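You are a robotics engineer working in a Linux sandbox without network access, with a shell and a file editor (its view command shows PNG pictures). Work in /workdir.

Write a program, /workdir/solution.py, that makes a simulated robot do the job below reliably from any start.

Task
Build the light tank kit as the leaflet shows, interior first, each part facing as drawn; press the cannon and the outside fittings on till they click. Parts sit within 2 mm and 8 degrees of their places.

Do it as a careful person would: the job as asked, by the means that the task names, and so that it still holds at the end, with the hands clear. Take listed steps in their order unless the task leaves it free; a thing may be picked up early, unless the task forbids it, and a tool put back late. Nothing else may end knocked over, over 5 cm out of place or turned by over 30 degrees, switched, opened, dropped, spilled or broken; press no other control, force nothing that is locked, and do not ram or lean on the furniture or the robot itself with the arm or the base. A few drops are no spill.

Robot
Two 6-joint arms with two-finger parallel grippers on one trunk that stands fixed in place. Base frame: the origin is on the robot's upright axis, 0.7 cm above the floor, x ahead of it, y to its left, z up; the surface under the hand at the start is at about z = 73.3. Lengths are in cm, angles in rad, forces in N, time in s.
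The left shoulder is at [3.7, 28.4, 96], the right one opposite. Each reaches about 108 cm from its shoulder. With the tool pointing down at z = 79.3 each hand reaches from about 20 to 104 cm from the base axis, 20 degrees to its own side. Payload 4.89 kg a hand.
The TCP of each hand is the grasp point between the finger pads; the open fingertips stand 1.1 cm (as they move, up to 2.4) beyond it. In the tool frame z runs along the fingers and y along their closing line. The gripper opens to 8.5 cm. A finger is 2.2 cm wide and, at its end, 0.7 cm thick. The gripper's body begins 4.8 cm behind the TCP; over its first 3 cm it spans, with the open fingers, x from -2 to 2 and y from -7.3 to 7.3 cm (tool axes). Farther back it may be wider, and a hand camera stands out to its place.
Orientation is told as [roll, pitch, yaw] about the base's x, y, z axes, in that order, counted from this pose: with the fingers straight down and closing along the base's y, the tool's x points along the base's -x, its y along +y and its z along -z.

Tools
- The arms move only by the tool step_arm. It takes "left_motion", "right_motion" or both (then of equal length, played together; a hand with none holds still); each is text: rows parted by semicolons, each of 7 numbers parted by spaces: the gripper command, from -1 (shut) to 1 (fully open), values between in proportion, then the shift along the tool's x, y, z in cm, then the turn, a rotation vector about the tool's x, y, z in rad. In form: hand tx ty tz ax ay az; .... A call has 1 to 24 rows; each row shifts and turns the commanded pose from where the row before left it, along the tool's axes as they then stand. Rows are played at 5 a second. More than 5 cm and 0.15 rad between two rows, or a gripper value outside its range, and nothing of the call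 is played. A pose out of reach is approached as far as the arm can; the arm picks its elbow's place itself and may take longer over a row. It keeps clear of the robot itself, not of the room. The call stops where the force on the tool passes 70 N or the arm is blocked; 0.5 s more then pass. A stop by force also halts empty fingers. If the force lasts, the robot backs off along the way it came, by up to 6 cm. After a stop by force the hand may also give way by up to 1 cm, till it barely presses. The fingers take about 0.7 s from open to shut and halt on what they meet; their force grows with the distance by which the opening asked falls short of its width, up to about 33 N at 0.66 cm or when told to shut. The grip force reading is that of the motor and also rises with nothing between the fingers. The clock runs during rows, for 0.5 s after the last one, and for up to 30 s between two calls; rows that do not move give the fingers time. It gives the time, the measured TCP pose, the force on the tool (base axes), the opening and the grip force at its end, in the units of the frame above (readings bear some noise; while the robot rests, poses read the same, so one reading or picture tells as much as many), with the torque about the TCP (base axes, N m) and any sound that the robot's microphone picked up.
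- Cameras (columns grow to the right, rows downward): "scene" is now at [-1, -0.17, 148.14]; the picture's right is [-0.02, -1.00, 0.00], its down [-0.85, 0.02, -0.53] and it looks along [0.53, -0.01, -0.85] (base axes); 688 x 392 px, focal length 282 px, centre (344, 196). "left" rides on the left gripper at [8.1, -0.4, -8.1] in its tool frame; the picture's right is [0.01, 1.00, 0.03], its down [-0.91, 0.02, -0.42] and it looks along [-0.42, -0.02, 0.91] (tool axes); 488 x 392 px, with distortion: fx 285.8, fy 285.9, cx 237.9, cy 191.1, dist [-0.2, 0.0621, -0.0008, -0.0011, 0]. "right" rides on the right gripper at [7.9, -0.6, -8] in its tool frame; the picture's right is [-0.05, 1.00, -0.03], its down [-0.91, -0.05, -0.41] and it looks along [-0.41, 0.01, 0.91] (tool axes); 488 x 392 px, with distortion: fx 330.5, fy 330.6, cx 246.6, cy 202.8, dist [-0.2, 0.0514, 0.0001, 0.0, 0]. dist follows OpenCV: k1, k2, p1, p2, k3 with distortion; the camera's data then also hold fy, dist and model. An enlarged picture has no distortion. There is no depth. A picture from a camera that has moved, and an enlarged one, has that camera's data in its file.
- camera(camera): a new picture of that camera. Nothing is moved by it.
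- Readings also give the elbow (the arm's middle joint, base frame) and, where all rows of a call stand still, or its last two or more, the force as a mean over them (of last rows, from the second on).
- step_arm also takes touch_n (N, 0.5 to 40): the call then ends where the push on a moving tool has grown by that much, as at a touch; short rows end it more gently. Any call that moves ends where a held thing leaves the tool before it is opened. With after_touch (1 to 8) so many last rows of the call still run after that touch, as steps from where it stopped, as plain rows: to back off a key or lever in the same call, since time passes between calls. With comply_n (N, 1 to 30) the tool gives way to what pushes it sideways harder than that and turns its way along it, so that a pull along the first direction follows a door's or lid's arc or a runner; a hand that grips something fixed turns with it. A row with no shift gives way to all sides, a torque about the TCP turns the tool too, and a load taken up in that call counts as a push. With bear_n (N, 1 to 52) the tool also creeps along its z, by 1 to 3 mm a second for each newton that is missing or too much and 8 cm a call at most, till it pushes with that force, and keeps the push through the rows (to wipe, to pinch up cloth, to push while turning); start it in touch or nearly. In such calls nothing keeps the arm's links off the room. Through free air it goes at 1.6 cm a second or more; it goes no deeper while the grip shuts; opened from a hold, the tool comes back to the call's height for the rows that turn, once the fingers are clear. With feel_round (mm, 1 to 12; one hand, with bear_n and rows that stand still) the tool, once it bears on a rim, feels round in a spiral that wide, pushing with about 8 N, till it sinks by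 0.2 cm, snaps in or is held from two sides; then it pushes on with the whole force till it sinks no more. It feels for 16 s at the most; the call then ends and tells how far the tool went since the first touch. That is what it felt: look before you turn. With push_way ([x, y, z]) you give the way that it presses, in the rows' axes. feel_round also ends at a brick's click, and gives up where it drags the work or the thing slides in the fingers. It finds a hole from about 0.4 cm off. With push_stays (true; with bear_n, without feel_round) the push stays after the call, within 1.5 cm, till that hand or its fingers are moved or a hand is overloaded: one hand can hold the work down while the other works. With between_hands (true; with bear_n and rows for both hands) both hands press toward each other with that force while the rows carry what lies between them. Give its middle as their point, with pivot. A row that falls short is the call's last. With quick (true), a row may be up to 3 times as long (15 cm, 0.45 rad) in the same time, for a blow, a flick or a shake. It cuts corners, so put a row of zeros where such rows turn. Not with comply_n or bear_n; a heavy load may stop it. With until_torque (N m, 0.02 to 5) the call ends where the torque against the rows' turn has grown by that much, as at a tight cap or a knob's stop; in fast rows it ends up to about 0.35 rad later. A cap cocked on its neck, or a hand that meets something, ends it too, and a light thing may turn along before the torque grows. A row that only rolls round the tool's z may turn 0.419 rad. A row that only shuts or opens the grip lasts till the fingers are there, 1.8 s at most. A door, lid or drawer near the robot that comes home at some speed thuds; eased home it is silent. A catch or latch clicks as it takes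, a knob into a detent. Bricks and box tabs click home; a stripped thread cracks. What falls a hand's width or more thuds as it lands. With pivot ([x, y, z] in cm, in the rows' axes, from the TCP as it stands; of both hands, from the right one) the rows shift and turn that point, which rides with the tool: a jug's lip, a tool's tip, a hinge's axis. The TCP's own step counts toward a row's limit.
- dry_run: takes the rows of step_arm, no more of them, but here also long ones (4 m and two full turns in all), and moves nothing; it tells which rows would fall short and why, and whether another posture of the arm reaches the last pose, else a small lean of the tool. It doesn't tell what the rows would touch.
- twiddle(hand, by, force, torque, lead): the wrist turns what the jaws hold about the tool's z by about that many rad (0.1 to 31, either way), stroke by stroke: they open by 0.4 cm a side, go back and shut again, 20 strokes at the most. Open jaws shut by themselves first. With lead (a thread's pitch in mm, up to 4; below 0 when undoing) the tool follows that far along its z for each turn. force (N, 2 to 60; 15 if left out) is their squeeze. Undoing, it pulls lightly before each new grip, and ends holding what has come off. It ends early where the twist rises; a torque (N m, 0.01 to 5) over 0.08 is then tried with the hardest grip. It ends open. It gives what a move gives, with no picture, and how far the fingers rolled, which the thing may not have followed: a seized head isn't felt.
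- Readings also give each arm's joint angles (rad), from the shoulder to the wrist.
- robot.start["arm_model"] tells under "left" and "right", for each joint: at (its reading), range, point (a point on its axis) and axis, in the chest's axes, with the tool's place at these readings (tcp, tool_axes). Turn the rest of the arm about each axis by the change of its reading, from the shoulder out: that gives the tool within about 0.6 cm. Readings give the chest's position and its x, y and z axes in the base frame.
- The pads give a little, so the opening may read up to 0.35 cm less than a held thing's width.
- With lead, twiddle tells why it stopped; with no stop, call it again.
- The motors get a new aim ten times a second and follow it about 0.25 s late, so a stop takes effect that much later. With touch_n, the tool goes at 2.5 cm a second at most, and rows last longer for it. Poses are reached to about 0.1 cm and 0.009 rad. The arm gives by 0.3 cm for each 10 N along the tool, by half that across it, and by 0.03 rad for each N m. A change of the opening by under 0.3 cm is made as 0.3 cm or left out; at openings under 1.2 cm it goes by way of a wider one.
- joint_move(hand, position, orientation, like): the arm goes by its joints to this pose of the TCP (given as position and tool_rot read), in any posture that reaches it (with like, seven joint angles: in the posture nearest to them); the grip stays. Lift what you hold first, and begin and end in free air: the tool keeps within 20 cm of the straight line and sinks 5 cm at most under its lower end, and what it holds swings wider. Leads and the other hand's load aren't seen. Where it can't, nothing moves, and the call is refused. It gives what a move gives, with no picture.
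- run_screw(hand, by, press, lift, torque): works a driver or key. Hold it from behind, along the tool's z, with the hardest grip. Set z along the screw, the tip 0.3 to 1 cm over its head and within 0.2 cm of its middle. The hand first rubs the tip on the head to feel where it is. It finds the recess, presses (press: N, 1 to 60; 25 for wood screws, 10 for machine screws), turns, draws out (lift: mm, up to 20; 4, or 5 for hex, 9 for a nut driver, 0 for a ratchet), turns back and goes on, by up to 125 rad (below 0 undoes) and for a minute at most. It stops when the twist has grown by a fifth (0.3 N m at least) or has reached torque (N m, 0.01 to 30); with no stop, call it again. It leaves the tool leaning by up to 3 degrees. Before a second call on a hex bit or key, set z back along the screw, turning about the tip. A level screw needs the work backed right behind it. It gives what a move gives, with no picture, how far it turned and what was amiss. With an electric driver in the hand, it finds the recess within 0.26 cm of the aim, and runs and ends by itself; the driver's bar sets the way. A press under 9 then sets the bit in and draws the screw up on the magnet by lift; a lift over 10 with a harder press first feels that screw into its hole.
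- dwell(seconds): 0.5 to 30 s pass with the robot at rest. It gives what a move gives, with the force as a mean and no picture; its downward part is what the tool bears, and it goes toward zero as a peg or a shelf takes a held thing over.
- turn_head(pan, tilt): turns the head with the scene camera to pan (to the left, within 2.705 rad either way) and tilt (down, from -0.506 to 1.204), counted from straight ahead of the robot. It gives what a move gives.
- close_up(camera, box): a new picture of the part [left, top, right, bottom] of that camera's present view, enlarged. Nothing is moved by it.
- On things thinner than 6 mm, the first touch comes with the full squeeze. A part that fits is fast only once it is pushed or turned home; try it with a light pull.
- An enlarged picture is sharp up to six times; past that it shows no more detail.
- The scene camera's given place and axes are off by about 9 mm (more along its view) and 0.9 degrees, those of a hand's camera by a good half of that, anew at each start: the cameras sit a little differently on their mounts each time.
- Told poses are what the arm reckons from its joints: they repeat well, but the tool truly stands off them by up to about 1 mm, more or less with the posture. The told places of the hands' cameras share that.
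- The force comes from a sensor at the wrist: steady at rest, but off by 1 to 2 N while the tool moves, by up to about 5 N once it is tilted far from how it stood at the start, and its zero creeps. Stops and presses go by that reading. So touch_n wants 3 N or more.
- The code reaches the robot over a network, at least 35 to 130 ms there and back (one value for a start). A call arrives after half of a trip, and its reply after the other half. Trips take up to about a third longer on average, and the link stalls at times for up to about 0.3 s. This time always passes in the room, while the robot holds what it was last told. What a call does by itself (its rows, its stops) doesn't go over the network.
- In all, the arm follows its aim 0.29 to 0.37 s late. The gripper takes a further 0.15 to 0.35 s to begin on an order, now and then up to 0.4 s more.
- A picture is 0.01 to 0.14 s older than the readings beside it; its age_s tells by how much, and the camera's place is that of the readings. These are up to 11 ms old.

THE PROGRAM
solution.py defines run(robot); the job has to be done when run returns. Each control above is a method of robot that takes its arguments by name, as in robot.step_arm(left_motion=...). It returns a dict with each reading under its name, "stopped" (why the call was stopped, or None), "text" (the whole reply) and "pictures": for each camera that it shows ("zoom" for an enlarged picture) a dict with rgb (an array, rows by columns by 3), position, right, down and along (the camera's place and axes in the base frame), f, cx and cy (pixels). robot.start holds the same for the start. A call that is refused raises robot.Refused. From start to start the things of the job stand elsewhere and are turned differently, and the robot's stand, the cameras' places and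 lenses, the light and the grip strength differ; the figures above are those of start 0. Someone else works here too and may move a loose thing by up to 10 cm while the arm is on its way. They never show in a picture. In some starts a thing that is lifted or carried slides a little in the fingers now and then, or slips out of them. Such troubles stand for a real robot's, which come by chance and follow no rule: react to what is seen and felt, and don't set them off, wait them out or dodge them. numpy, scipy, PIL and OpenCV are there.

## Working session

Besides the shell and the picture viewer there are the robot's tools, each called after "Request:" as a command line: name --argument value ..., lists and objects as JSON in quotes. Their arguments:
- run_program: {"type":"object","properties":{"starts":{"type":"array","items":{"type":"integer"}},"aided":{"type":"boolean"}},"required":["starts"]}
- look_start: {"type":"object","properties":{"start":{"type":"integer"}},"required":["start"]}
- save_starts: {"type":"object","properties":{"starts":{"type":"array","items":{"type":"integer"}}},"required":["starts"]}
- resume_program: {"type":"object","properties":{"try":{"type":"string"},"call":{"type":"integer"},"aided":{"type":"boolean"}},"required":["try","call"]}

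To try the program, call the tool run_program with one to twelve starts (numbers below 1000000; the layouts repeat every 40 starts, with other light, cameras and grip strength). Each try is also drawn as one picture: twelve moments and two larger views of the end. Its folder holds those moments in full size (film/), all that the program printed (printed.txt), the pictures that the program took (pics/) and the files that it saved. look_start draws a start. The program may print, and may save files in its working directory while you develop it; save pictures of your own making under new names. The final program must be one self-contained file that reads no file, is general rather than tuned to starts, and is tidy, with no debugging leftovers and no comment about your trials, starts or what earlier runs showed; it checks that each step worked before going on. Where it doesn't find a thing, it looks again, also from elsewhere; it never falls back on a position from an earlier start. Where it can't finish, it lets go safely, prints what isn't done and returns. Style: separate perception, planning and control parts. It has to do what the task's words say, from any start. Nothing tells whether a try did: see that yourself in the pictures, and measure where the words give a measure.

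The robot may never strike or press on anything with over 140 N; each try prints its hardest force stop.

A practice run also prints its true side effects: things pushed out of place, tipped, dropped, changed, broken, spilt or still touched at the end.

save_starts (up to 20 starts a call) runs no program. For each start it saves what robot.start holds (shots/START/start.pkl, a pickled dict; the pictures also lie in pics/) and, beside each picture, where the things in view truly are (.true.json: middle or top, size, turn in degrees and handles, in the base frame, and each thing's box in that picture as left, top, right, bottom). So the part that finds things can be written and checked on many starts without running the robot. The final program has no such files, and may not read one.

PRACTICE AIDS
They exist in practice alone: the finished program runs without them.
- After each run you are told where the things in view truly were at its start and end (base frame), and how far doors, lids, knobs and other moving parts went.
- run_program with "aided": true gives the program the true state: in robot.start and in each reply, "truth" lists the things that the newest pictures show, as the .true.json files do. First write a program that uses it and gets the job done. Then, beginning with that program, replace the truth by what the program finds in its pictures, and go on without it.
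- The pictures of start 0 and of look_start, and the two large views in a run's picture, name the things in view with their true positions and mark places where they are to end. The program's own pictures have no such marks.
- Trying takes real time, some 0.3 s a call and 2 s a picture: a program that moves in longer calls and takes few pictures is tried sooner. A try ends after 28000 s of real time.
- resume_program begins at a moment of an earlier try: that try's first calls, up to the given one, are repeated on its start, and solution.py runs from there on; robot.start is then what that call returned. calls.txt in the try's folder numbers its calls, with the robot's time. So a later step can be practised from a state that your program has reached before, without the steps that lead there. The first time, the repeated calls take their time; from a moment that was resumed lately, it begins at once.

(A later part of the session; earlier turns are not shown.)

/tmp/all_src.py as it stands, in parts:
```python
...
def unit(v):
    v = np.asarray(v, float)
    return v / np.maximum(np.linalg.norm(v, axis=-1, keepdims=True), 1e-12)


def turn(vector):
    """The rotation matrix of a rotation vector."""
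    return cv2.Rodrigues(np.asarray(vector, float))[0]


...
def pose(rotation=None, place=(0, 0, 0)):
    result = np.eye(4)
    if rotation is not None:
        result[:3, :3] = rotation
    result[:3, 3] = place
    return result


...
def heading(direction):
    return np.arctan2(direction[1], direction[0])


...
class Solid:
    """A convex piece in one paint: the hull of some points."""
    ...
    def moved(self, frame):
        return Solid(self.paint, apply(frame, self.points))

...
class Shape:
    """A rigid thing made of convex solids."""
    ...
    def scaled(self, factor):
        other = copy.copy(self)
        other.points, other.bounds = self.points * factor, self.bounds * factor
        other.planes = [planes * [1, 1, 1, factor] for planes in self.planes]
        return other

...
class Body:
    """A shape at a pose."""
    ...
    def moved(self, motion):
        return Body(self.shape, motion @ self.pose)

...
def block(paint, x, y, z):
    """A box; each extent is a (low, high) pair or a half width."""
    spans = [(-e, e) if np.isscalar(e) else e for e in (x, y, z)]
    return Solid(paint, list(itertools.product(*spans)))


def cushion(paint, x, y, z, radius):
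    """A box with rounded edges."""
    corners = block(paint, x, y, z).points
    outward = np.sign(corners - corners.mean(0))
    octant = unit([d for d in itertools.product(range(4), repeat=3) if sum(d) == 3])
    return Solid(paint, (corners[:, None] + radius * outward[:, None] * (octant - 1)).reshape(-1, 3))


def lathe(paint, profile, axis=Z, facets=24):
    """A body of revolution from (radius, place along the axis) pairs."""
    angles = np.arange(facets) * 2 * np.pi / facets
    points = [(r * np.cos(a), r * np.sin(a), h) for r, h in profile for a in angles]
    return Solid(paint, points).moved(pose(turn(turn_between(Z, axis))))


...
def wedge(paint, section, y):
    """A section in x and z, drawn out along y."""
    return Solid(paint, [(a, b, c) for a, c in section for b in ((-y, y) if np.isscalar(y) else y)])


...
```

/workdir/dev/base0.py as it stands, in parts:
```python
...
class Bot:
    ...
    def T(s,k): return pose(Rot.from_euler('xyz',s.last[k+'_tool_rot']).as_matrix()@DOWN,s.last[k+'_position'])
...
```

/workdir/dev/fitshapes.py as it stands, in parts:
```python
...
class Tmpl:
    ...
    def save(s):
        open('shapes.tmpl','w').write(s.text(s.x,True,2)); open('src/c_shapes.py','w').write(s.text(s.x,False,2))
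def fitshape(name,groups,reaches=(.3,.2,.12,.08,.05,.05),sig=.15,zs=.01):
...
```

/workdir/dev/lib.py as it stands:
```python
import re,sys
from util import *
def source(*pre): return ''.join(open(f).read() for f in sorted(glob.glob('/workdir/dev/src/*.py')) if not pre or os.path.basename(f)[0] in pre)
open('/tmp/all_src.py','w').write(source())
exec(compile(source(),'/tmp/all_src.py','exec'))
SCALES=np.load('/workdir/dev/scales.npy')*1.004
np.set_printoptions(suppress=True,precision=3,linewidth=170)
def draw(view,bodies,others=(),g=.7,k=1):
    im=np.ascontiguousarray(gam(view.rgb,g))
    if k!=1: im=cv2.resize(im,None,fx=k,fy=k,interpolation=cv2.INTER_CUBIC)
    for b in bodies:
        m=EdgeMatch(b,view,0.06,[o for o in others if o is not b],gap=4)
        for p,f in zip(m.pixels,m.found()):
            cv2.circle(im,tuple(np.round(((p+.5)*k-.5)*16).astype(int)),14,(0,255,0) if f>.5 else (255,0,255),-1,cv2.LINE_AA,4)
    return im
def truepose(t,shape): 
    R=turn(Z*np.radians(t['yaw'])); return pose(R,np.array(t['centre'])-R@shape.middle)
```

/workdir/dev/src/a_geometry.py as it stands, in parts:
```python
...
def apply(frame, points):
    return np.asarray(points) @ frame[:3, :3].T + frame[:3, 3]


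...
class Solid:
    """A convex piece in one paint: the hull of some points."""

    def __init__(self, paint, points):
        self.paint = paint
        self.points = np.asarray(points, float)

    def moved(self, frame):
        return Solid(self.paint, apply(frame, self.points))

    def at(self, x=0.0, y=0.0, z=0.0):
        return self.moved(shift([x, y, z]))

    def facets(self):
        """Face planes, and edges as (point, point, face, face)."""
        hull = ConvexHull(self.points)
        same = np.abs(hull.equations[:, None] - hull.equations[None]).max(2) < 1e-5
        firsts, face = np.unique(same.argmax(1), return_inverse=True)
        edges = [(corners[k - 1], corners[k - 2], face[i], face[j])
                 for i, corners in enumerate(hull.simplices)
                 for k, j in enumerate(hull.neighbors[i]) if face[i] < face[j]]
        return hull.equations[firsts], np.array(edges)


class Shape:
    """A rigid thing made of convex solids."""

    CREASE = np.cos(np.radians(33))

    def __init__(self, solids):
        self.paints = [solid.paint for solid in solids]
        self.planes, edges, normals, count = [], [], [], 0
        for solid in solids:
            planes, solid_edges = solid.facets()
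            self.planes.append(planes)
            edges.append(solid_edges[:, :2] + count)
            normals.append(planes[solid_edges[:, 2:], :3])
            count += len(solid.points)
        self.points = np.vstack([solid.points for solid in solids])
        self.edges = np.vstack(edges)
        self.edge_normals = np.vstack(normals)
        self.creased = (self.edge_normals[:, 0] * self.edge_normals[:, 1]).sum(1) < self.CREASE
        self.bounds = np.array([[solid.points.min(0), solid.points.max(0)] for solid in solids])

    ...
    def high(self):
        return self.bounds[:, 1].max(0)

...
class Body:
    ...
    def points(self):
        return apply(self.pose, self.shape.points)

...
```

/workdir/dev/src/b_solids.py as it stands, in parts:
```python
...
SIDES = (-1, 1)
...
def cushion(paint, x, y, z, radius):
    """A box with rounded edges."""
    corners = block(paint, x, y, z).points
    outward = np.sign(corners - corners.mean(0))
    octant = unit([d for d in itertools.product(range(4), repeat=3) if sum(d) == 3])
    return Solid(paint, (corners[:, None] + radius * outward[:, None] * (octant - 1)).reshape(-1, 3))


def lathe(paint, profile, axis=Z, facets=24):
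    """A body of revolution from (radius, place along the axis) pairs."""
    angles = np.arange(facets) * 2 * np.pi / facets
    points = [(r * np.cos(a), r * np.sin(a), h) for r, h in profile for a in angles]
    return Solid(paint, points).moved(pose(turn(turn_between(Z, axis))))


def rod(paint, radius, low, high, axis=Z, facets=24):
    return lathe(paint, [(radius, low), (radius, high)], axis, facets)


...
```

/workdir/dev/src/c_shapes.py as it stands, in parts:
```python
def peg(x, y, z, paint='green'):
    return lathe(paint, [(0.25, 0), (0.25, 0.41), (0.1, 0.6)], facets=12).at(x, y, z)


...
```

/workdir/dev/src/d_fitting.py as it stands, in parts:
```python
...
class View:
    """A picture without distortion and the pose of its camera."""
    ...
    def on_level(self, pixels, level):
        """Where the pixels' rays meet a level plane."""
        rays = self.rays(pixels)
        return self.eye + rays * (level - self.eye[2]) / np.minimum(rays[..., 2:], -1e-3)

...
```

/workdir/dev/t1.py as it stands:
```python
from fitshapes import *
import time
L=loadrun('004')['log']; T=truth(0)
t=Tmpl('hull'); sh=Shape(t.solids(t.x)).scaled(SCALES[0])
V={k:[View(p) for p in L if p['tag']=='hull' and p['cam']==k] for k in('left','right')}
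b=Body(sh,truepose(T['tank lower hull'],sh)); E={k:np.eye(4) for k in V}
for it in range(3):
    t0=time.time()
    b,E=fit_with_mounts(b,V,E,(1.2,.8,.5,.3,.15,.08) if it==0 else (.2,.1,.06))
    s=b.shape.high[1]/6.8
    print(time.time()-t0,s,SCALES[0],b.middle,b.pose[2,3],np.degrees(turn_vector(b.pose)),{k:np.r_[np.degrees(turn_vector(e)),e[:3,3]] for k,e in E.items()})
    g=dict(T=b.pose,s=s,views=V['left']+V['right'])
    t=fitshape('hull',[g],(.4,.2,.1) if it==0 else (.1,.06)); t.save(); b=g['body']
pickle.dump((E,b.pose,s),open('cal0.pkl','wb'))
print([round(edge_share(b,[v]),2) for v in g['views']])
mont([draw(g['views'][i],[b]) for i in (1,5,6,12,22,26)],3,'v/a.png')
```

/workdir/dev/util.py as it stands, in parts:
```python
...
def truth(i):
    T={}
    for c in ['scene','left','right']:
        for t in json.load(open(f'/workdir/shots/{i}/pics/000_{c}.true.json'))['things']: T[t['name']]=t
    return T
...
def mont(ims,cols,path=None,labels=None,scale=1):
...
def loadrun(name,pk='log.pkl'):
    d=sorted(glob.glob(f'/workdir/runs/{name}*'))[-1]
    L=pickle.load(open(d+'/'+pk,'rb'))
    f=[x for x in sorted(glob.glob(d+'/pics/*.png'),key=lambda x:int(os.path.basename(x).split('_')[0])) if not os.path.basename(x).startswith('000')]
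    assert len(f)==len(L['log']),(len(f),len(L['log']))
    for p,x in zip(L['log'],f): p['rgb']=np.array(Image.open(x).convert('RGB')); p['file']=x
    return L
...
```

View /workdir/dev/v/a.png

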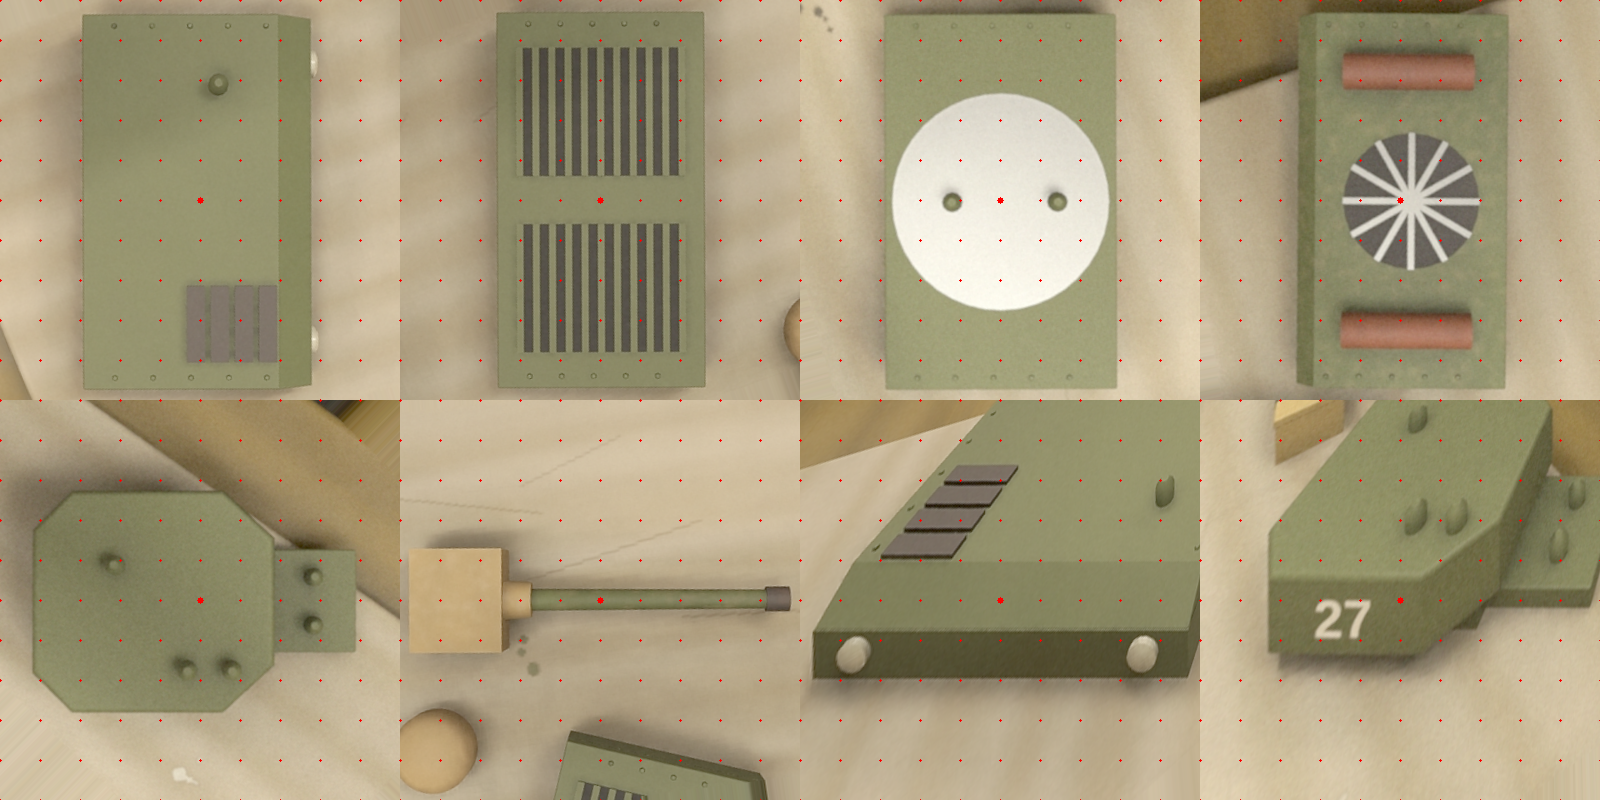

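```bash
cd /workdir/dev; cat >> shapes.tmpl <<'E'
def gearbox_solids():
    return [block('blue', $1.3, $y=1.7, (0, $z=2.2)), rod('blue', $1.2, -$y, $y, Y).at(z=$z),
            *(rod('steel', $1.27, -$w=0.08, $w, Y).at(y=k * $1.2, z=$z) for k in (-1, 0, 1))]


def seat_solids():
    return [block('iron', $x=1.2, $1.3, (0, $z=1.3)),
            cushion('leather', ($-0.75, $1.2), $y=1.2, ($z, $1.9), 0.2),
            cushion('leather', ($-1.2, $-0.7), $y, ($z, $3.7), 0.2)]


def shell_bin_solids():
    shell = lathe('brass', [($r=0.32, $z=2.0), ($r, $2.85), (0.05, $3.6)], facets=12)
    return [block('lining', $1.7, $1.6, (0, $z)),
            *(shell.at(i * $0.8, j * $1.05) for i in (-1.5, -0.5, 0.5, 1.5) for j in (-1, 0, 1))]


def engine_solids():
    solids = [block('grey', $2.4, $1.7, (0, $z=2.3)), rod('black', $0.75, $t=3.2, $3.5),
              rod('black', 0.45, $z, $t, facets=12)]
    for side in SIDES:
        solids.append(cushion('grey', $2.2, (side * $0.55, side * $1.65), ($z, $3.2), 0.15))
        pipe = rod('iron', $0.12, -0.5, $0.5, unit([0, side * 0.15, 1]), 12)
        solids += [pipe.at(k * $1.0, side * $1.72, $2.15) for k in (-1.55, -0.5, 0.5, 1.55)]
    return solids


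def radiator_solids():
    return [block('black', $0.7, $1.8, (0, $z=3.3)), rod('brass', $0.3, $z, $3.5),
            *(block('steel', $0.73, $0.04, ($0.45, $3.0)).at(y=k * $0.3) for k in range(-5, 6))]


def fuel_cell_solids():
    return [block('red', $x=0.8, $1.8, (0, $z=3.15)), rod('black', $0.35, $z, $3.4),
            *(block('steel', $x + 0.02, $0.12, (0, $z + 0.02)).at(y=side * $1.1) for side in SIDES)]


def rails(x):
    return [block('green', x, (side * 3.5, side * 4.7), (0, 1.2)) for side in SIDES]


def nose_deck_solids():
    plate = wedge('green', [(-$x=2.9, 1.2), (-$x, $t=1.8), ($2.0, $t), ($x, 1.2)], 4.7)
    lamp = lathe('glass', [(0.42, 2.9), (0.36, 3.02), (0.15, 3.12)], X, 12)
    return [plate, *rails($x), block('green', (2.3, $x), 3.5, (0, 1.2)), peg($0.45, $2.85, $t),
            *(lamp.at(y=side * $3.6, z=$0.7) for side in SIDES),
            *(block('iron', $0.22, ($-4.0, $-2.1), ($t, $1.9)).at(x=$-0.1 + k * 0.6) for k in range(4))]


def turret_deck_solids():
    return [block('green', $x=2.9, $4.7, (1.2, $t=1.8)), *rails($x),
            rod('steel', $2.7, $t, $t + 0.01, facets=48), *(peg(side * $1.3, 0, $t) for side in SIDES)]


def grille_deck_solids():
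    solids = [block('green', $x=2.6, $4.7, (1.2, $t=1.8)), *rails($x)]
    for side in SIDES:
        span = (side * $0.6, side * $3.8)
        solids.append(block('black', 2.0, span, ($t, $t + 0.01)))
        solids += [block('green', $0.08, span, ($t, $1.92)).at(x=k * $0.405) for k in range(-5, 6)]
    return solids


def exhaust_deck_solids():
    plate = wedge('green', [(-$x=2.65, 1.2), ($-2.1, $t=1.8), ($x, $t), ($x, 1.2)], 4.7)
    spoke = block('steel', $r=1.7, $0.08, ($t, $1.86))
    return [plate, *rails($x), block('green', (-$x, -2.05), 3.5, (0, 1.2)),
            rod('black', $r, $t, $t + 0.01, facets=36).at(x=$c=0.25),
            *(spoke.moved(pose(turn(Z * k * np.pi / 6), ($c, 0, 0))) for k in range(6)),
            *(rod('rust', $0.43, $-1.42, $1.75, X).at(y=side * $3.2, z=$2.15) for side in SIDES)]


def turret_solids():
    corners = np.array([(x, side * y) for side in SIDES
                        for x, y in ((-$x=3.0, $1.8), ($-2.0, $y=2.8), ($1.8, $y), ($x, $1.6))])
    house = Solid('green', [(*(corner * size), z) for corner in corners
                            for size, z in ((1, $b=0.7), (1, $2.6), (0.98, $t=2.7))])
    return [house, block('green', $2.5, $2.3, (0, $b)), block('green', (2.0, $5.3), $1.35, ($0.3, $s=0.9)),
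            peg($-1.0, $0.9, $t), peg($0.8, $q=-1.65, $t), peg($1.9, $q, $t),
            *(peg($4.15, side * $0.65, $s) for side in SIDES)]


def cannon_solids():
    return [block('tan', $x=1.15, $1.3, (0, $1.8)), rod('tan', $0.45, $x, $a=1.85, X).at(z=$z=1.2),
            rod('green', $0.25, $a, $b=7.85, X).at(z=$z), rod('iron', $0.31, $b, $8.45, X).at(z=$z)]


def cupola_solids():
    return [lathe('green', [($r=1.35, 0), ($r, $1.25), ($1.2, $1.45), ($0.8, 1.6)], facets=36)]


def searchlight_solids():
    return [block('black', $1.1, $0.63, (0, $0.8)),
            lathe('black', [($0.47, $-0.9), ($r=0.7, $-0.45), ($r, $f=0.9)], X).at(z=$z=1.4),
            lathe('glass', [($0.6, $f), (0.3, $0.98)], X).at(z=$z)]


def hatch_solids():
    return [lathe('tan', [($r=1.05, 0), ($r, $1.0), ($0.9, $1.18), ($0.55, 1.3)], facets=36)]


def crate_solids():
    return [block('ochre', $2.2, $0.9, (0, $l=1.4)), block('ochre', $2.23, $y=0.93, ($l, $t=1.7)),
            *(block('iron', $0.14, $y + 0.03, ($0.9, $t + 0.03)).at(x=side * $1.2) for side in SIDES)]


def drum_solids():
    return [block('iron', $1.65, $0.8, (0, $0.85)), rod('orange', $r=0.85, -$x=1.8, $x, X).at(z=$z=1.65)]


E
sed -i 's/s=b.shape.high\[1\]\/6.8/s=b.shape.high[1]\/6.8/; s/^print(\[round.*//; s/for it in range(3)/for it in range(2)/' t1.py; python3 t1.py
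cat > t3.py <<'E'
from fitshapes import *
L=loadrun('004')['log']; T=truth(0); E,HT,s=pickle.load(open('cal0.pkl','rb')); s=SCALES[0]
NAMES={'gearbox':'model gearbox','seat':'model seat','shell_bin':'shell bin','engine':'model engine','radiator':'model radiator','fuel_cell':'model fuel cell','nose_deck':'tank nose deck','turret_deck':'tank turret deck','grille_deck':'tank grille deck','exhaust_deck':'tank exhaust deck','turret':'tank turret','cannon':'model cannon','cupola':'tank cupola','searchlight':'model searchlight','hatch':'round tank hatch','crate':['crateL','crateR'],'drum':['drumA','drumB']}
ims=[]
for n,tag in NAMES.items():
    if sys.argv[1:] and n not in sys.argv[1:]: continue
    t=Tmpl(n); sh=Shape(t.solids(t.x)).scaled(s); G=[]
    for tg in ([tag] if isinstance(tag,str) else tag):
        V=[View(p,E[p['cam']]) for p in L if p['tag']==tg]
        if tg in T: P=truepose(T[tg],sh); P[2,3]=HT[2,3]-(0.87 if T[tg]['foot_top_z'][0]<74 else 0)
        else:
            px,d={'crateL':((246,258),(262,-41)),'crateR':((216,280),(266,28)),'drumA':((228,243),(181,108)),'drumB':((226,266),(-210,22))}[tg]
            c=V[0].on_level(px,75.3 if tg!='drumB' else 74.3); e=V[0].on_level(np.add(px,d),c[2])
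            R=turn(Z*heading(e-c))@(turn(-X*np.pi/2) if n=='drum' else np.eye(3)); P=pose(R,c-R@sh.middle)
            if n=='crate': P[2,3]=HT[2,3]
        sl=np.array([.001,.001,.3,1,1,.003]) if n!='drum' else FREE
        b=fit(Body(sh,P),V,slack=sl,reaches=(.5,.3,.2))
        G.append(dict(T=b.pose,s=s,views=V,level=n!='drum'))
    t=fitshape(n,G,zs=.05,reaches=(.3,.2,.12,.08,.05,.05) if n not in('radiator','grille_deck') else (.1,.08,.05,.05)); t.save()
    print('   z',[round(g['T'][2,3],3) for g in G])
    ims+=[draw(G[0]['views'][i],[G[0]['body']])[:,48:440] for i in ((1,) if not sys.argv[1:] else range(len(V)))]
mont(ims,6 if not sys.argv[1:] else 4,'v/a.png',scale=.8)
E
cp shapes.tmpl shapes0.tmpl; python3 t3.py | sed 's/np.float64//g'
```

```text
2.989435911178589 1.0418638712477861 1.0509566513167385 [49.233 -0.622 76.722] 74.11759827900734 [  0.007  -0.073 -86.393] {'left': array([-0.13 ,  0.233, -0.285, -0.164, -0.139, -0.301]), 'right': array([ 0.602, -0.235, -0.11 ,  0.031, -0.083,  0.123])}
hull pr:0.25>0.241 ph:0.41>0.782 pt:0.1>0.100 fl:1.66>1.659 ix:10.61>10.598 iy:3.57>3.561 ox:11.25>11.249 nx:12.43>12.425 nz:3>3.010 oy:4.63>4.628 fa:-11.86>-11.852 fb:11.83>11.821 fz:4.1>4.021 dy:4.12>4.118 :-8.61>-8.600 :-3.23>-3.227 :2.39>2.393 :8.33>8.318 :5.83>5.824 :-8.96>-8.955 :-7.15>-7.142 :1.09>1.089 :3.7>3.698 :-9.36>-9.342 :0.8>0.805 :-7.35>-7.335 :1.21>1.210 :-3.73>-3.723 :1.16>1.155 :1.49>1.488 :0.91>0.906 :5.5>5.493 :0.7>0.700 :8.71>8.707 :1>1.002 share [np.float64(0.77)]
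1.1860222816467285 1.0452054097938184 1.0509566513167385 [49.234 -0.621 76.823] 74.11523665954385 [ -0.02   -0.041 -86.398] {'left': array([-0.142,  0.233, -0.278, -0.165, -0.132, -0.4  ]), 'right': array([ 0.619, -0.205, -0.09 ,  0.01 , -0.055,  0.024])}
hull pr:0.24>0.243 ph:0.78>0.790 pt:0.1>0.100 fl:1.66>1.663 ix:10.6>10.591 iy:3.56>3.558 ox:11.25>11.243 nx:12.42>12.418 nz:3.01>3.012 oy:4.63>4.623 fa:-11.85>-11.844 fb:11.82>11.815 fz:4.02>4.021 dy:4.12>4.116 :-8.6>-8.594 :-3.23>-3.223 :2.39>2.391 :8.32>8.315 :5.82>5.821 :-8.96>-8.942 :-7.14>-7.135 :1.09>1.089 :3.7>3.698 :-9.34>-9.336 :0.81>0.804 :-7.33>-7.326 :1.21>1.207 :-3.72>-3.715 :1.15>1.152 :1.49>1.485 :0.91>0.905 :5.49>5.497 :0.7>0.703 :8.71>8.707 :1>1.003 share [np.float64(0.77)]
gearbox :1.3>1.289 y:1.7>1.699 z:2.2>2.081 :1.2>1.294 :1.27>1.270 w:0.08>0.080 :1.2>1.200 share [(0.73)]
   z [(74.132)]
seat x:1.2>1.206 :1.3>1.295 z:1.3>1.402 :-0.75>-0.658 :1.2>1.185 y:1.2>1.187 :1.9>2.063 :-1.2>-1.180 :-0.7>-0.628 :3.7>3.672 share [(0.85)]
   z [(74.145)]
shell_bin r:0.32>0.332 z:2>2.074 :2.85>2.840 :3.6>3.673 :1.7>1.696 :1.6>1.604 :0.8>0.797 :1.05>1.099 share [(0.69)]
   z [(74.127)]
engine :2.4>2.405 :1.7>1.691 z:2.3>2.374 :0.75>0.800 t:3.2>3.346 :3.5>3.777 :2.2>2.181 :0.55>0.529 :1.65>1.667 :3.2>3.507 :0.12>0.133 :0.5>0.455 :1>1.027 :1.72>1.785 :2.15>2.091 share [(0.64)]
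   z [(74.136)]
radiator :0.7>0.701 :1.8>1.794 z:3.3>3.494 :0.3>0.306 :3.5>3.500 :0.73>0.746 :0.04>0.045 :0.45>0.502 :3>3.093 :0.3>0.299 share [(0.87)]
   z [(74.141)]
fuel_cell x:0.8>0.798 :1.8>1.800 z:3.15>3.392 :0.35>0.354 :3.4>3.686 :0.12>0.124 :1.1>1.098 share [(0.9)]
   z [(74.139)]
nose_deck x:2.9>2.892 t:1.8>1.781 :2>1.963 :0.45>0.486 :2.85>2.888 :3.6>3.595 :0.7>0.662 :0.22>0.224 :-4>-3.983 :-2.1>-2.070 :1.9>1.937 :-0.1>-0.074 share [(0.84)]
   z [(74.143)]
turret_deck x:2.9>2.894 :4.7>4.686 t:1.8>1.785 :2.7>2.699 :1.3>1.400 share [(0.75)]
   z [(74.142)]
grille_deck x:2.6>2.594 :4.7>4.689 t:1.8>1.763 :0.6>0.597 :3.8>3.795 :0.08>0.082 :1.92>1.907 :0.41>0.403 share [(0.82)]
   z [(74.167)]
exhaust_deck x:2.65>2.642 :-2.1>-2.151 t:1.8>1.798 r:1.7>1.709 :0.08>0.075 :1.86>1.910 c:0.25>0.246 :0.43>0.449 :-1.42>-1.451 :1.75>1.746 :3.2>3.196 :2.15>2.074 share [(0.79)]
   z [(74.137)]
turret x:3>3.014 :1.8>1.787 :-2>-2.079 y:2.8>2.744 :1.8>1.726 :1.6>1.578 b:0.7>0.735 :2.6>2.658 t:2.7>2.674 :2.5>2.509 :2.3>2.246 :5.3>5.422 :1.35>1.387 :0.3>0.556 s:0.9>0.573 :-1>-0.951 :0.9>0.915 :0.8>0.846 q:-1.65>-1.670 :1.9>1.945 :4.15>4.227 :0.65>0.651 share [(0.67)]
   z [(74.115)]
cannon x:1.15>1.149 :1.3>1.302 :1.8>1.799 :0.45>0.453 a:1.85>1.845 z:1.2>1.121 :0.25>0.263 b:7.85>7.819 :0.31>0.314 :8.45>8.452 share [(0.84)]
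   z [(74.139)]
cupola r:1.35>1.345 :1.25>1.129 :1.2>1.093 :1.45>1.410 :0.8>0.800 share [(0.67)]
   z [(73.24)]
searchlight :1.1>1.098 :0.63>0.602 :0.8>0.782 :0.47>0.500 :-0.9>-0.895 r:0.7>0.702 :-0.45>-0.518 f:0.9>0.926 z:1.4>1.376 :0.6>0.683 :0.98>0.966 share [(0.76)]
   z [(73.214)]
hatch r:1.05>1.048 :1>0.918 :0.9>0.833 :1.18>1.168 :0.55>0.550 share [(0.83)]
   z [(74.136)]
crate :2.2>2.221 :0.9>0.902 l:1.4>1.561 :2.23>2.238 y:0.93>0.937 t:1.7>1.560 :0.14>0.162 :0.9>0.792 :1.2>1.199 share [(0.7), (0.76)]
   z [(74.159), (74.121)]
drum :1.65>1.598 :0.8>0.804 :0.85>0.808 r:0.85>0.852 x:1.8>1.802 z:1.65>1.598 share [(0.82), (0.63)]
   z [(74.942), (74.049)]
```

View /workdir/dev/v/a.png

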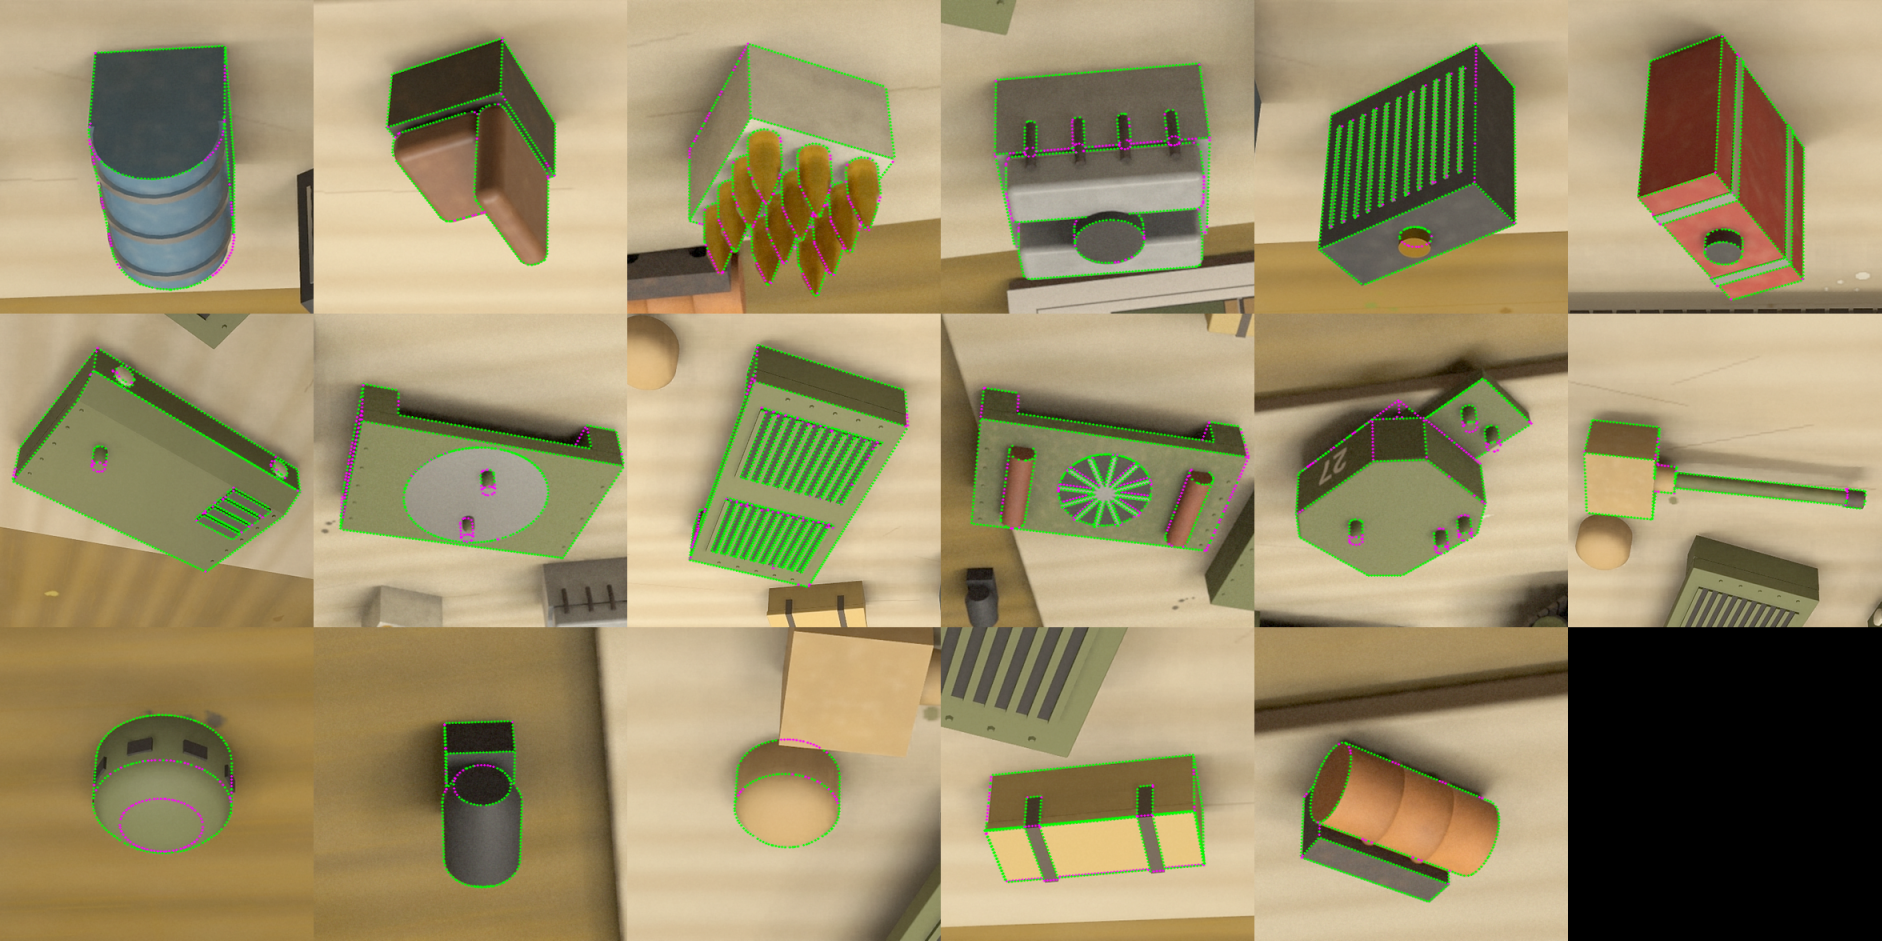

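```bash
cd /workdir/dev; python3 - <<'E'
import re
s=open('src/a_geometry.py').read()
s=s.replace('''    """A convex piece in one paint: the hull of some points."""

    def __init__(self, paint, points):
        self.paint = paint
''','''    """A convex piece in one paint: the hull of some points. Smooth ones show only sharp creases."""

    def __init__(self, paint, points, smooth=False):
        self.paint, self.smooth = paint, smooth
''').replace("Solid(self.paint, apply(frame, self.points))","Solid(self.paint, apply(frame, self.points), self.smooth)")
s=s.replace('''    CREASE = np.cos(np.radians(33))
''','''    CREASE, SHARP_CREASE = np.cos(np.radians([25, 62]))
''').replace("self.planes, edges, normals, count = [], [], [], 0","self.planes, edges, normals, limits, count = [], [], [], [], 0").replace('''            count += len(solid.points)
''','''            limits += [self.SHARP_CREASE if solid.smooth else self.CREASE] * len(solid_edges)
            count += len(solid.points)
''').replace("self.edge_normals[:, 1]).sum(1) < self.CREASE","self.edge_normals[:, 1]).sum(1) < limits")
open('src/a_geometry.py','w').write(s)
s=open('src/b_solids.py').read()
s=s.replace(".reshape(-1, 3))",".reshape(-1, 3), True)").replace("Solid(paint, points).moved","Solid(paint, points, True).moved")
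open('src/b_solids.py','w').write(s)
E
cat > shapes.tmpl <<'E'
def peg(x, y, z, paint='green'):
    return lathe(paint, [(0.25, 0), (0.25, 0.38), (0.1, 0.6)], facets=12).at(x, y, z)


def hull_solids():
    top, floor = 4.4, $fl=1.65
    solids = [block('primer', $ix=10.55, $iy=3.55, (1.0, floor)),
              wedge('green', [($ox=11.2, 1.0), ($ox, top), ($nx=12.35, $nz=3.0)], $oy=4.6)]
    for side in SIDES:
        solids += [block('green', (side * $ix, side * $ox), $oy, (1.0, top)),
                   block('green', $ix, (side * $iy, side * $oy), (1.0, top)),
                   block('lining', (side * $ix, side * ($ix - 0.005)), $iy, (floor, top)),
                   block('lining', $ix, (side * $iy, side * ($iy - 0.005)), (floor, top)),
                   block('green', $11.8, (side * $oy, side * $6.8), ($fz=4.0, top)),
                   wedge('track', [(-8.8, 0), (8.8, 0), (11.6, 2.2), (11.4, 3.6), (-11.4, 3.6), (-11.6, 2.2)],
                         (side * 4.8, side * 6.6))]
        solids += [peg(x, side * $dy=4.1, top) for x in ($-8.55, $-3.2, $2.4, $8.3)]
        solids += [peg(x, side * $5.8, top) for x in ($-8.9, $-7.1, $1.1, $3.7)]
        solids += [peg(x, side * y, floor - 0.05, 'steel') for x, y in (
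            ($-9.3, 0.8), ($-7.3, 1.2), ($-3.7, 1.15), ($1.5, 0.9), ($5.5, 0.7), ($8.7, 1.0))]
    return solids


def gearbox_solids():
    return [block('blue', 1.3, 1.7, (0, $z=2.1)), rod('blue', 1.2, -1.7, 1.7, Y).at(z=2.2),
            *(rod('steel', $1.28, -0.08, 0.08, Y).at(y=y, z=2.2) for y in (-1.2, 0, 1.2))]


def seat_solids():
    return [block('iron', 1.2, 1.3, (0, 1.4)),
            cushion('leather', ($-0.66, 1.2), 1.2, (1.4, 2.1), $r=0.25),
            cushion('leather', (-1.2, -0.6), 1.2, (1.4, 3.7), $r)]


def shell_bin_solids():
    shell = lathe('brass', [(0.33, 2.1), (0.33, $2.9), (0.05, 3.7)], facets=12)
    return [block('lining', 1.7, 1.6, (0, 2.1)),
            *(shell.at(x, y) for x in (-1.2, -0.4, 0.4, 1.2) for y in (-1.1, 0, 1.1))]


def engine_solids():
    solids = [block('grey', 2.4, 1.7, (0, 2.4)), rod('black', 0.8, $t=3.4, 3.8),
              rod('black', $0.45, 2.4, $t, facets=12)]
    for side in SIDES:
        solids.append(cushion('grey', 2.2, (side * 0.52, side * 1.68), (2.4, $3.52), 0.2))
        pipe = lathe('iron', [(0.03, 1.6), (0.13, 1.8), (0.13, 2.7), (0.03, 2.9)], facets=12)
        solids += [pipe.at(x, side * 1.78) for x in (-1.6, -0.5, 0.5, 1.6)]
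    return solids


def radiator_solids():
    return [block('black', 0.7, 1.8, (0, 3.5)), rod('brass', 0.3, 3.5, $3.78),
            *(block('steel', 0.75, 0.045, (0.5, 3.1)).at(y=0.3 * k) for k in range(-5, 6))]


def fuel_cell_solids():
    return [block('red', 0.8, 1.8, (0, 3.4)), rod('black', 0.35, 3.4, 3.7),
            *(block('steel', $0.83, 0.125, (0, $3.43)).at(y=side * 1.1) for side in SIDES)]


def rails(x):
    return [block('green', x, (side * 3.5, side * 4.7), (0, 1.2)) for side in SIDES]


def nose_deck_solids():
    plate = wedge('green', [(-2.9, 1.2), (-2.9, 1.8), ($1.97, 1.8), (2.9, 1.2)], 4.7)
    lamp = lathe('glass', [($0.38, 2.9), (0.32, 3.02), (0.15, 3.12)], X, 12)
    return [plate, *rails(2.9), block('green', (2.3, 2.9), 3.5, (0, 1.2)), peg($0.5, $2.9, 1.8),
            *(lamp.at(y=side * 3.6, z=0.68) for side in SIDES),
            *(block('iron', 0.22, (-4.0, -2.08), (1.8, 1.94)).at(x=$-0.08 + 0.6 * k) for k in range(4))]


def turret_deck_solids():
    return [block('green', 2.9, 4.7, (1.2, 1.8)), *rails(2.9),
            rod('steel', 2.7, 1.8, 1.81, facets=48), *(peg(side * 1.4, 0, 1.8) for side in SIDES)]


def grille_deck_solids():
    solids = [block('green', 2.6, 4.7, (1.2, 1.8)), *rails(2.6)]
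    for side in SIDES:
        span = (side * 0.6, side * 3.8)
        solids.append(block('black', 2.0, span, (1.8, 1.81)))
        solids += [block('green', 0.08, span, (1.8, 1.94)).at(x=0.403 * k) for k in range(-5, 6)]
    return solids


def exhaust_deck_solids():
    plate = wedge('green', [(-2.65, 1.2), (-2.15, 1.8), (2.65, 1.8), (2.65, 1.2)], 4.7)
    spoke = block('steel', 1.7, 0.075, (1.8, 1.9))
    return [plate, *rails(2.65), block('green', (-2.65, -2.05), 3.5, (0, 1.2)),
            rod('black', 1.7, 1.8, 1.81, facets=36).at(x=0.25),
            *(spoke.moved(pose(turn(Z * k * np.pi / 6), (0.25, 0, 0))) for k in range(6)),
            *(rod('rust', 0.45, -1.45, 1.75, X).at(y=side * 3.2, z=2.1) for side in SIDES)]


def turret_solids():
    corners = [(x, side * y) for side in SIDES
               for x, y in ((-$x=3.02, $1.8), ($-2.08, $y=2.76), ($1.75, $y), ($x, $1.6))]
    return [Solid('green', [(x, y, z) for x, y in corners for z in (0.7, $t=2.68)]),
            block('green', $2.5, $2.0, (0, 0.7)), block('green', (2.0, $5.42), $1.4, (0, $s=0.6)),
            peg($-0.95, $0.9, 2.7), peg($0.85, $q=-1.67, 2.7), peg($1.95, $q, 2.7),
            *(peg($4.23, side * 0.65, $s) for side in SIDES)]


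def cannon_solids():
    barrel = [rod('tan', 0.45, 1.15, 1.85, X), rod('green', 0.26, 1.85, 7.85, X),
              rod('iron', 0.31, 7.85, 8.45, X)]
    return [block('tan', 1.15, 1.3, (0, 1.8)), *(piece.at(z=1.12) for piece in barrel)]


def cupola_solids():
    return [lathe('green', [(1.35, 0), (1.35, $1.15), ($1.1, 1.45), (0.5, 1.6)], facets=36)]


def searchlight_solids():
    return [block('black', 1.1, 0.6, (0, 0.8)),
            lathe('black', [(0.5, -0.9), (0.7, -0.5), (0.7, 0.92)], X).at(z=1.4),
            lathe('glass', [(0.6, 0.92), (0.3, $1.02)], X).at(z=1.4)]


def hatch_solids():
    return [lathe('tan', [(1.05, 0), (1.05, $0.95), ($0.83, 1.2), (0.4, 1.3)], facets=36)]


def crate_solids():
    return [block('ochre', $2.22, $0.92, (0, $t=1.58)),
            *(block('iron', 0.16, $0.97, (0.8, $1.62)).at(x=side * 1.2) for side in SIDES)]


def drum_solids():
    return [block('iron', 1.6, 0.8, (0, 0.8)), rod('orange', 0.85, -1.8, 1.8, X).at(z=1.6)]


E
python3 - <<'E'
s=open('t1.py').read()
s=s.replace("s=b.shape.high[1]/6.8","s=b.shape.high[2]/5.0")
open('t1.py','w').write(s)
E
python3 t1.py| sed 's/np.float64//g';python3 t3.py | sed 's/np.float64//g' | grep -v '^   z'; python3 t3.py turret searchlight hatch
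```

```text
2.4533896446228027 1.0512437564919965 1.0509566513167385 [49.233 -0.609 76.73 ] 74.10141817510255 [ -0.076  -0.023 -86.366] {'left': array([-0.121,  0.263, -0.304, -0.185, -0.106, -0.482]), 'right': array([ 0.647, -0.189, -0.119,  0.   , -0.023, -0.059])}
hull fl:1.65>1.690 ix:10.55>10.548 iy:3.55>3.545 ox:11.2>11.204 nx:12.35>12.378 nz:3>3.021 oy:4.6>4.608 :11.8>11.789 :6.8>6.798 fz:4>4.051 dy:4.1>4.102 :-8.55>-8.565 :-3.2>-3.208 :2.4>2.393 :8.3>8.302 :5.8>5.805 :-8.9>-8.917 :-7.1>-7.115 :1.1>1.093 :3.7>3.696 :-9.3>-9.303 :-7.3>-7.316 :-3.7>-3.708 :1.5>1.492 :5.5>5.494 :8.7>8.683 share [(0.82)]
1.02781343460083 1.049850284336158 1.0509566513167385 [49.234 -0.624 76.719] 74.09402523178746 [ -0.051  -0.005 -86.381] {'left': array([-0.126,  0.254, -0.29 , -0.179, -0.118, -0.43 ]), 'right': array([ 0.634, -0.212, -0.11 ,  0.014, -0.04 , -0.008])}
hull fl:1.69>1.693 ix:10.55>10.545 iy:3.54>3.545 ox:11.2>11.204 nx:12.38>12.378 nz:3.02>3.025 oy:4.61>4.607 :11.79>11.789 :6.8>6.798 fz:4.05>4.053 dy:4.1>4.102 :-8.56>-8.564 :-3.21>-3.208 :2.39>2.394 :8.3>8.301 :5.8>5.804 :-8.92>-8.915 :-7.12>-7.114 :1.09>1.092 :3.7>3.698 :-9.3>-9.299 :-7.32>-7.310 :-3.71>-3.705 :1.49>1.492 :5.49>5.491 :8.68>8.680 share [(0.82)]
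gearbox z:2.1>2.016 :1.28>1.291 share [(0.79)]
seat :-0.66>-0.671 r:0.25>0.264 share [(0.83)]
shell_bin :2.9>2.891 share [(0.69)]
engine t:3.4>3.387 :0.45>0.508 :3.52>3.552 share [(0.66)]
radiator :3.78>3.751 share [(0.86)]
fuel_cell :0.83>0.822 :3.43>3.424 share [(0.91)]
nose_deck :1.97>1.991 :0.38>0.369 :0.5>0.498 :2.9>2.897 :-0.08>-0.070 share [(0.86)]
turret_deck  share [(0.76)]
grille_deck  share [(0.8)]
exhaust_deck  share [(0.77)]
turret x:3.02>3.015 :1.8>1.782 :-2.08>-2.084 y:2.76>2.745 :1.75>1.724 :1.6>1.581 t:2.68>2.642 :2.5>2.542 :2>1.838 :5.42>5.429 :1.4>1.389 s:0.6>0.558 :-0.95>-0.948 :0.9>0.919 :0.85>0.849 q:-1.67>-1.677 :1.95>1.943 :4.23>4.237 share [(0.72)]
cannon  share [(0.85)]
cupola :1.15>1.108 :1.1>1.050 share [(0.88)]
searchlight :1.02>1.043 share [(0.76)]
hatch :0.95>0.906 :0.83>0.804 share [(0.86)]
crate :2.22>2.230 :0.92>0.924 t:1.58>1.536 :0.97>0.980 :1.62>1.573 share [(0.71), (0.75)]
drum  share [(0.83), (0.62)]
turret x:3.02>3.016 :1.78>1.781 :-2.08>-2.084 y:2.75>2.745 :1.72>1.721 :1.58>1.579 t:2.64>2.639 :2.54>2.529 :1.84>1.822 :5.43>5.429 :1.39>1.389 s:0.56>0.558 :-0.95>-0.952 :0.92>0.921 :0.85>0.847 q:-1.68>-1.679 :1.94>1.943 :4.24>4.238 share [np.float64(0.71)]
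   z [np.float64(74.141)]
searchlight :1.04>1.043 share [np.float64(0.76)]
   z [np.float64(73.205)]
hatch :0.91>0.905 :0.8>0.803 share [np.float64(0.86)]
   z [np.float64(74.139)]
```

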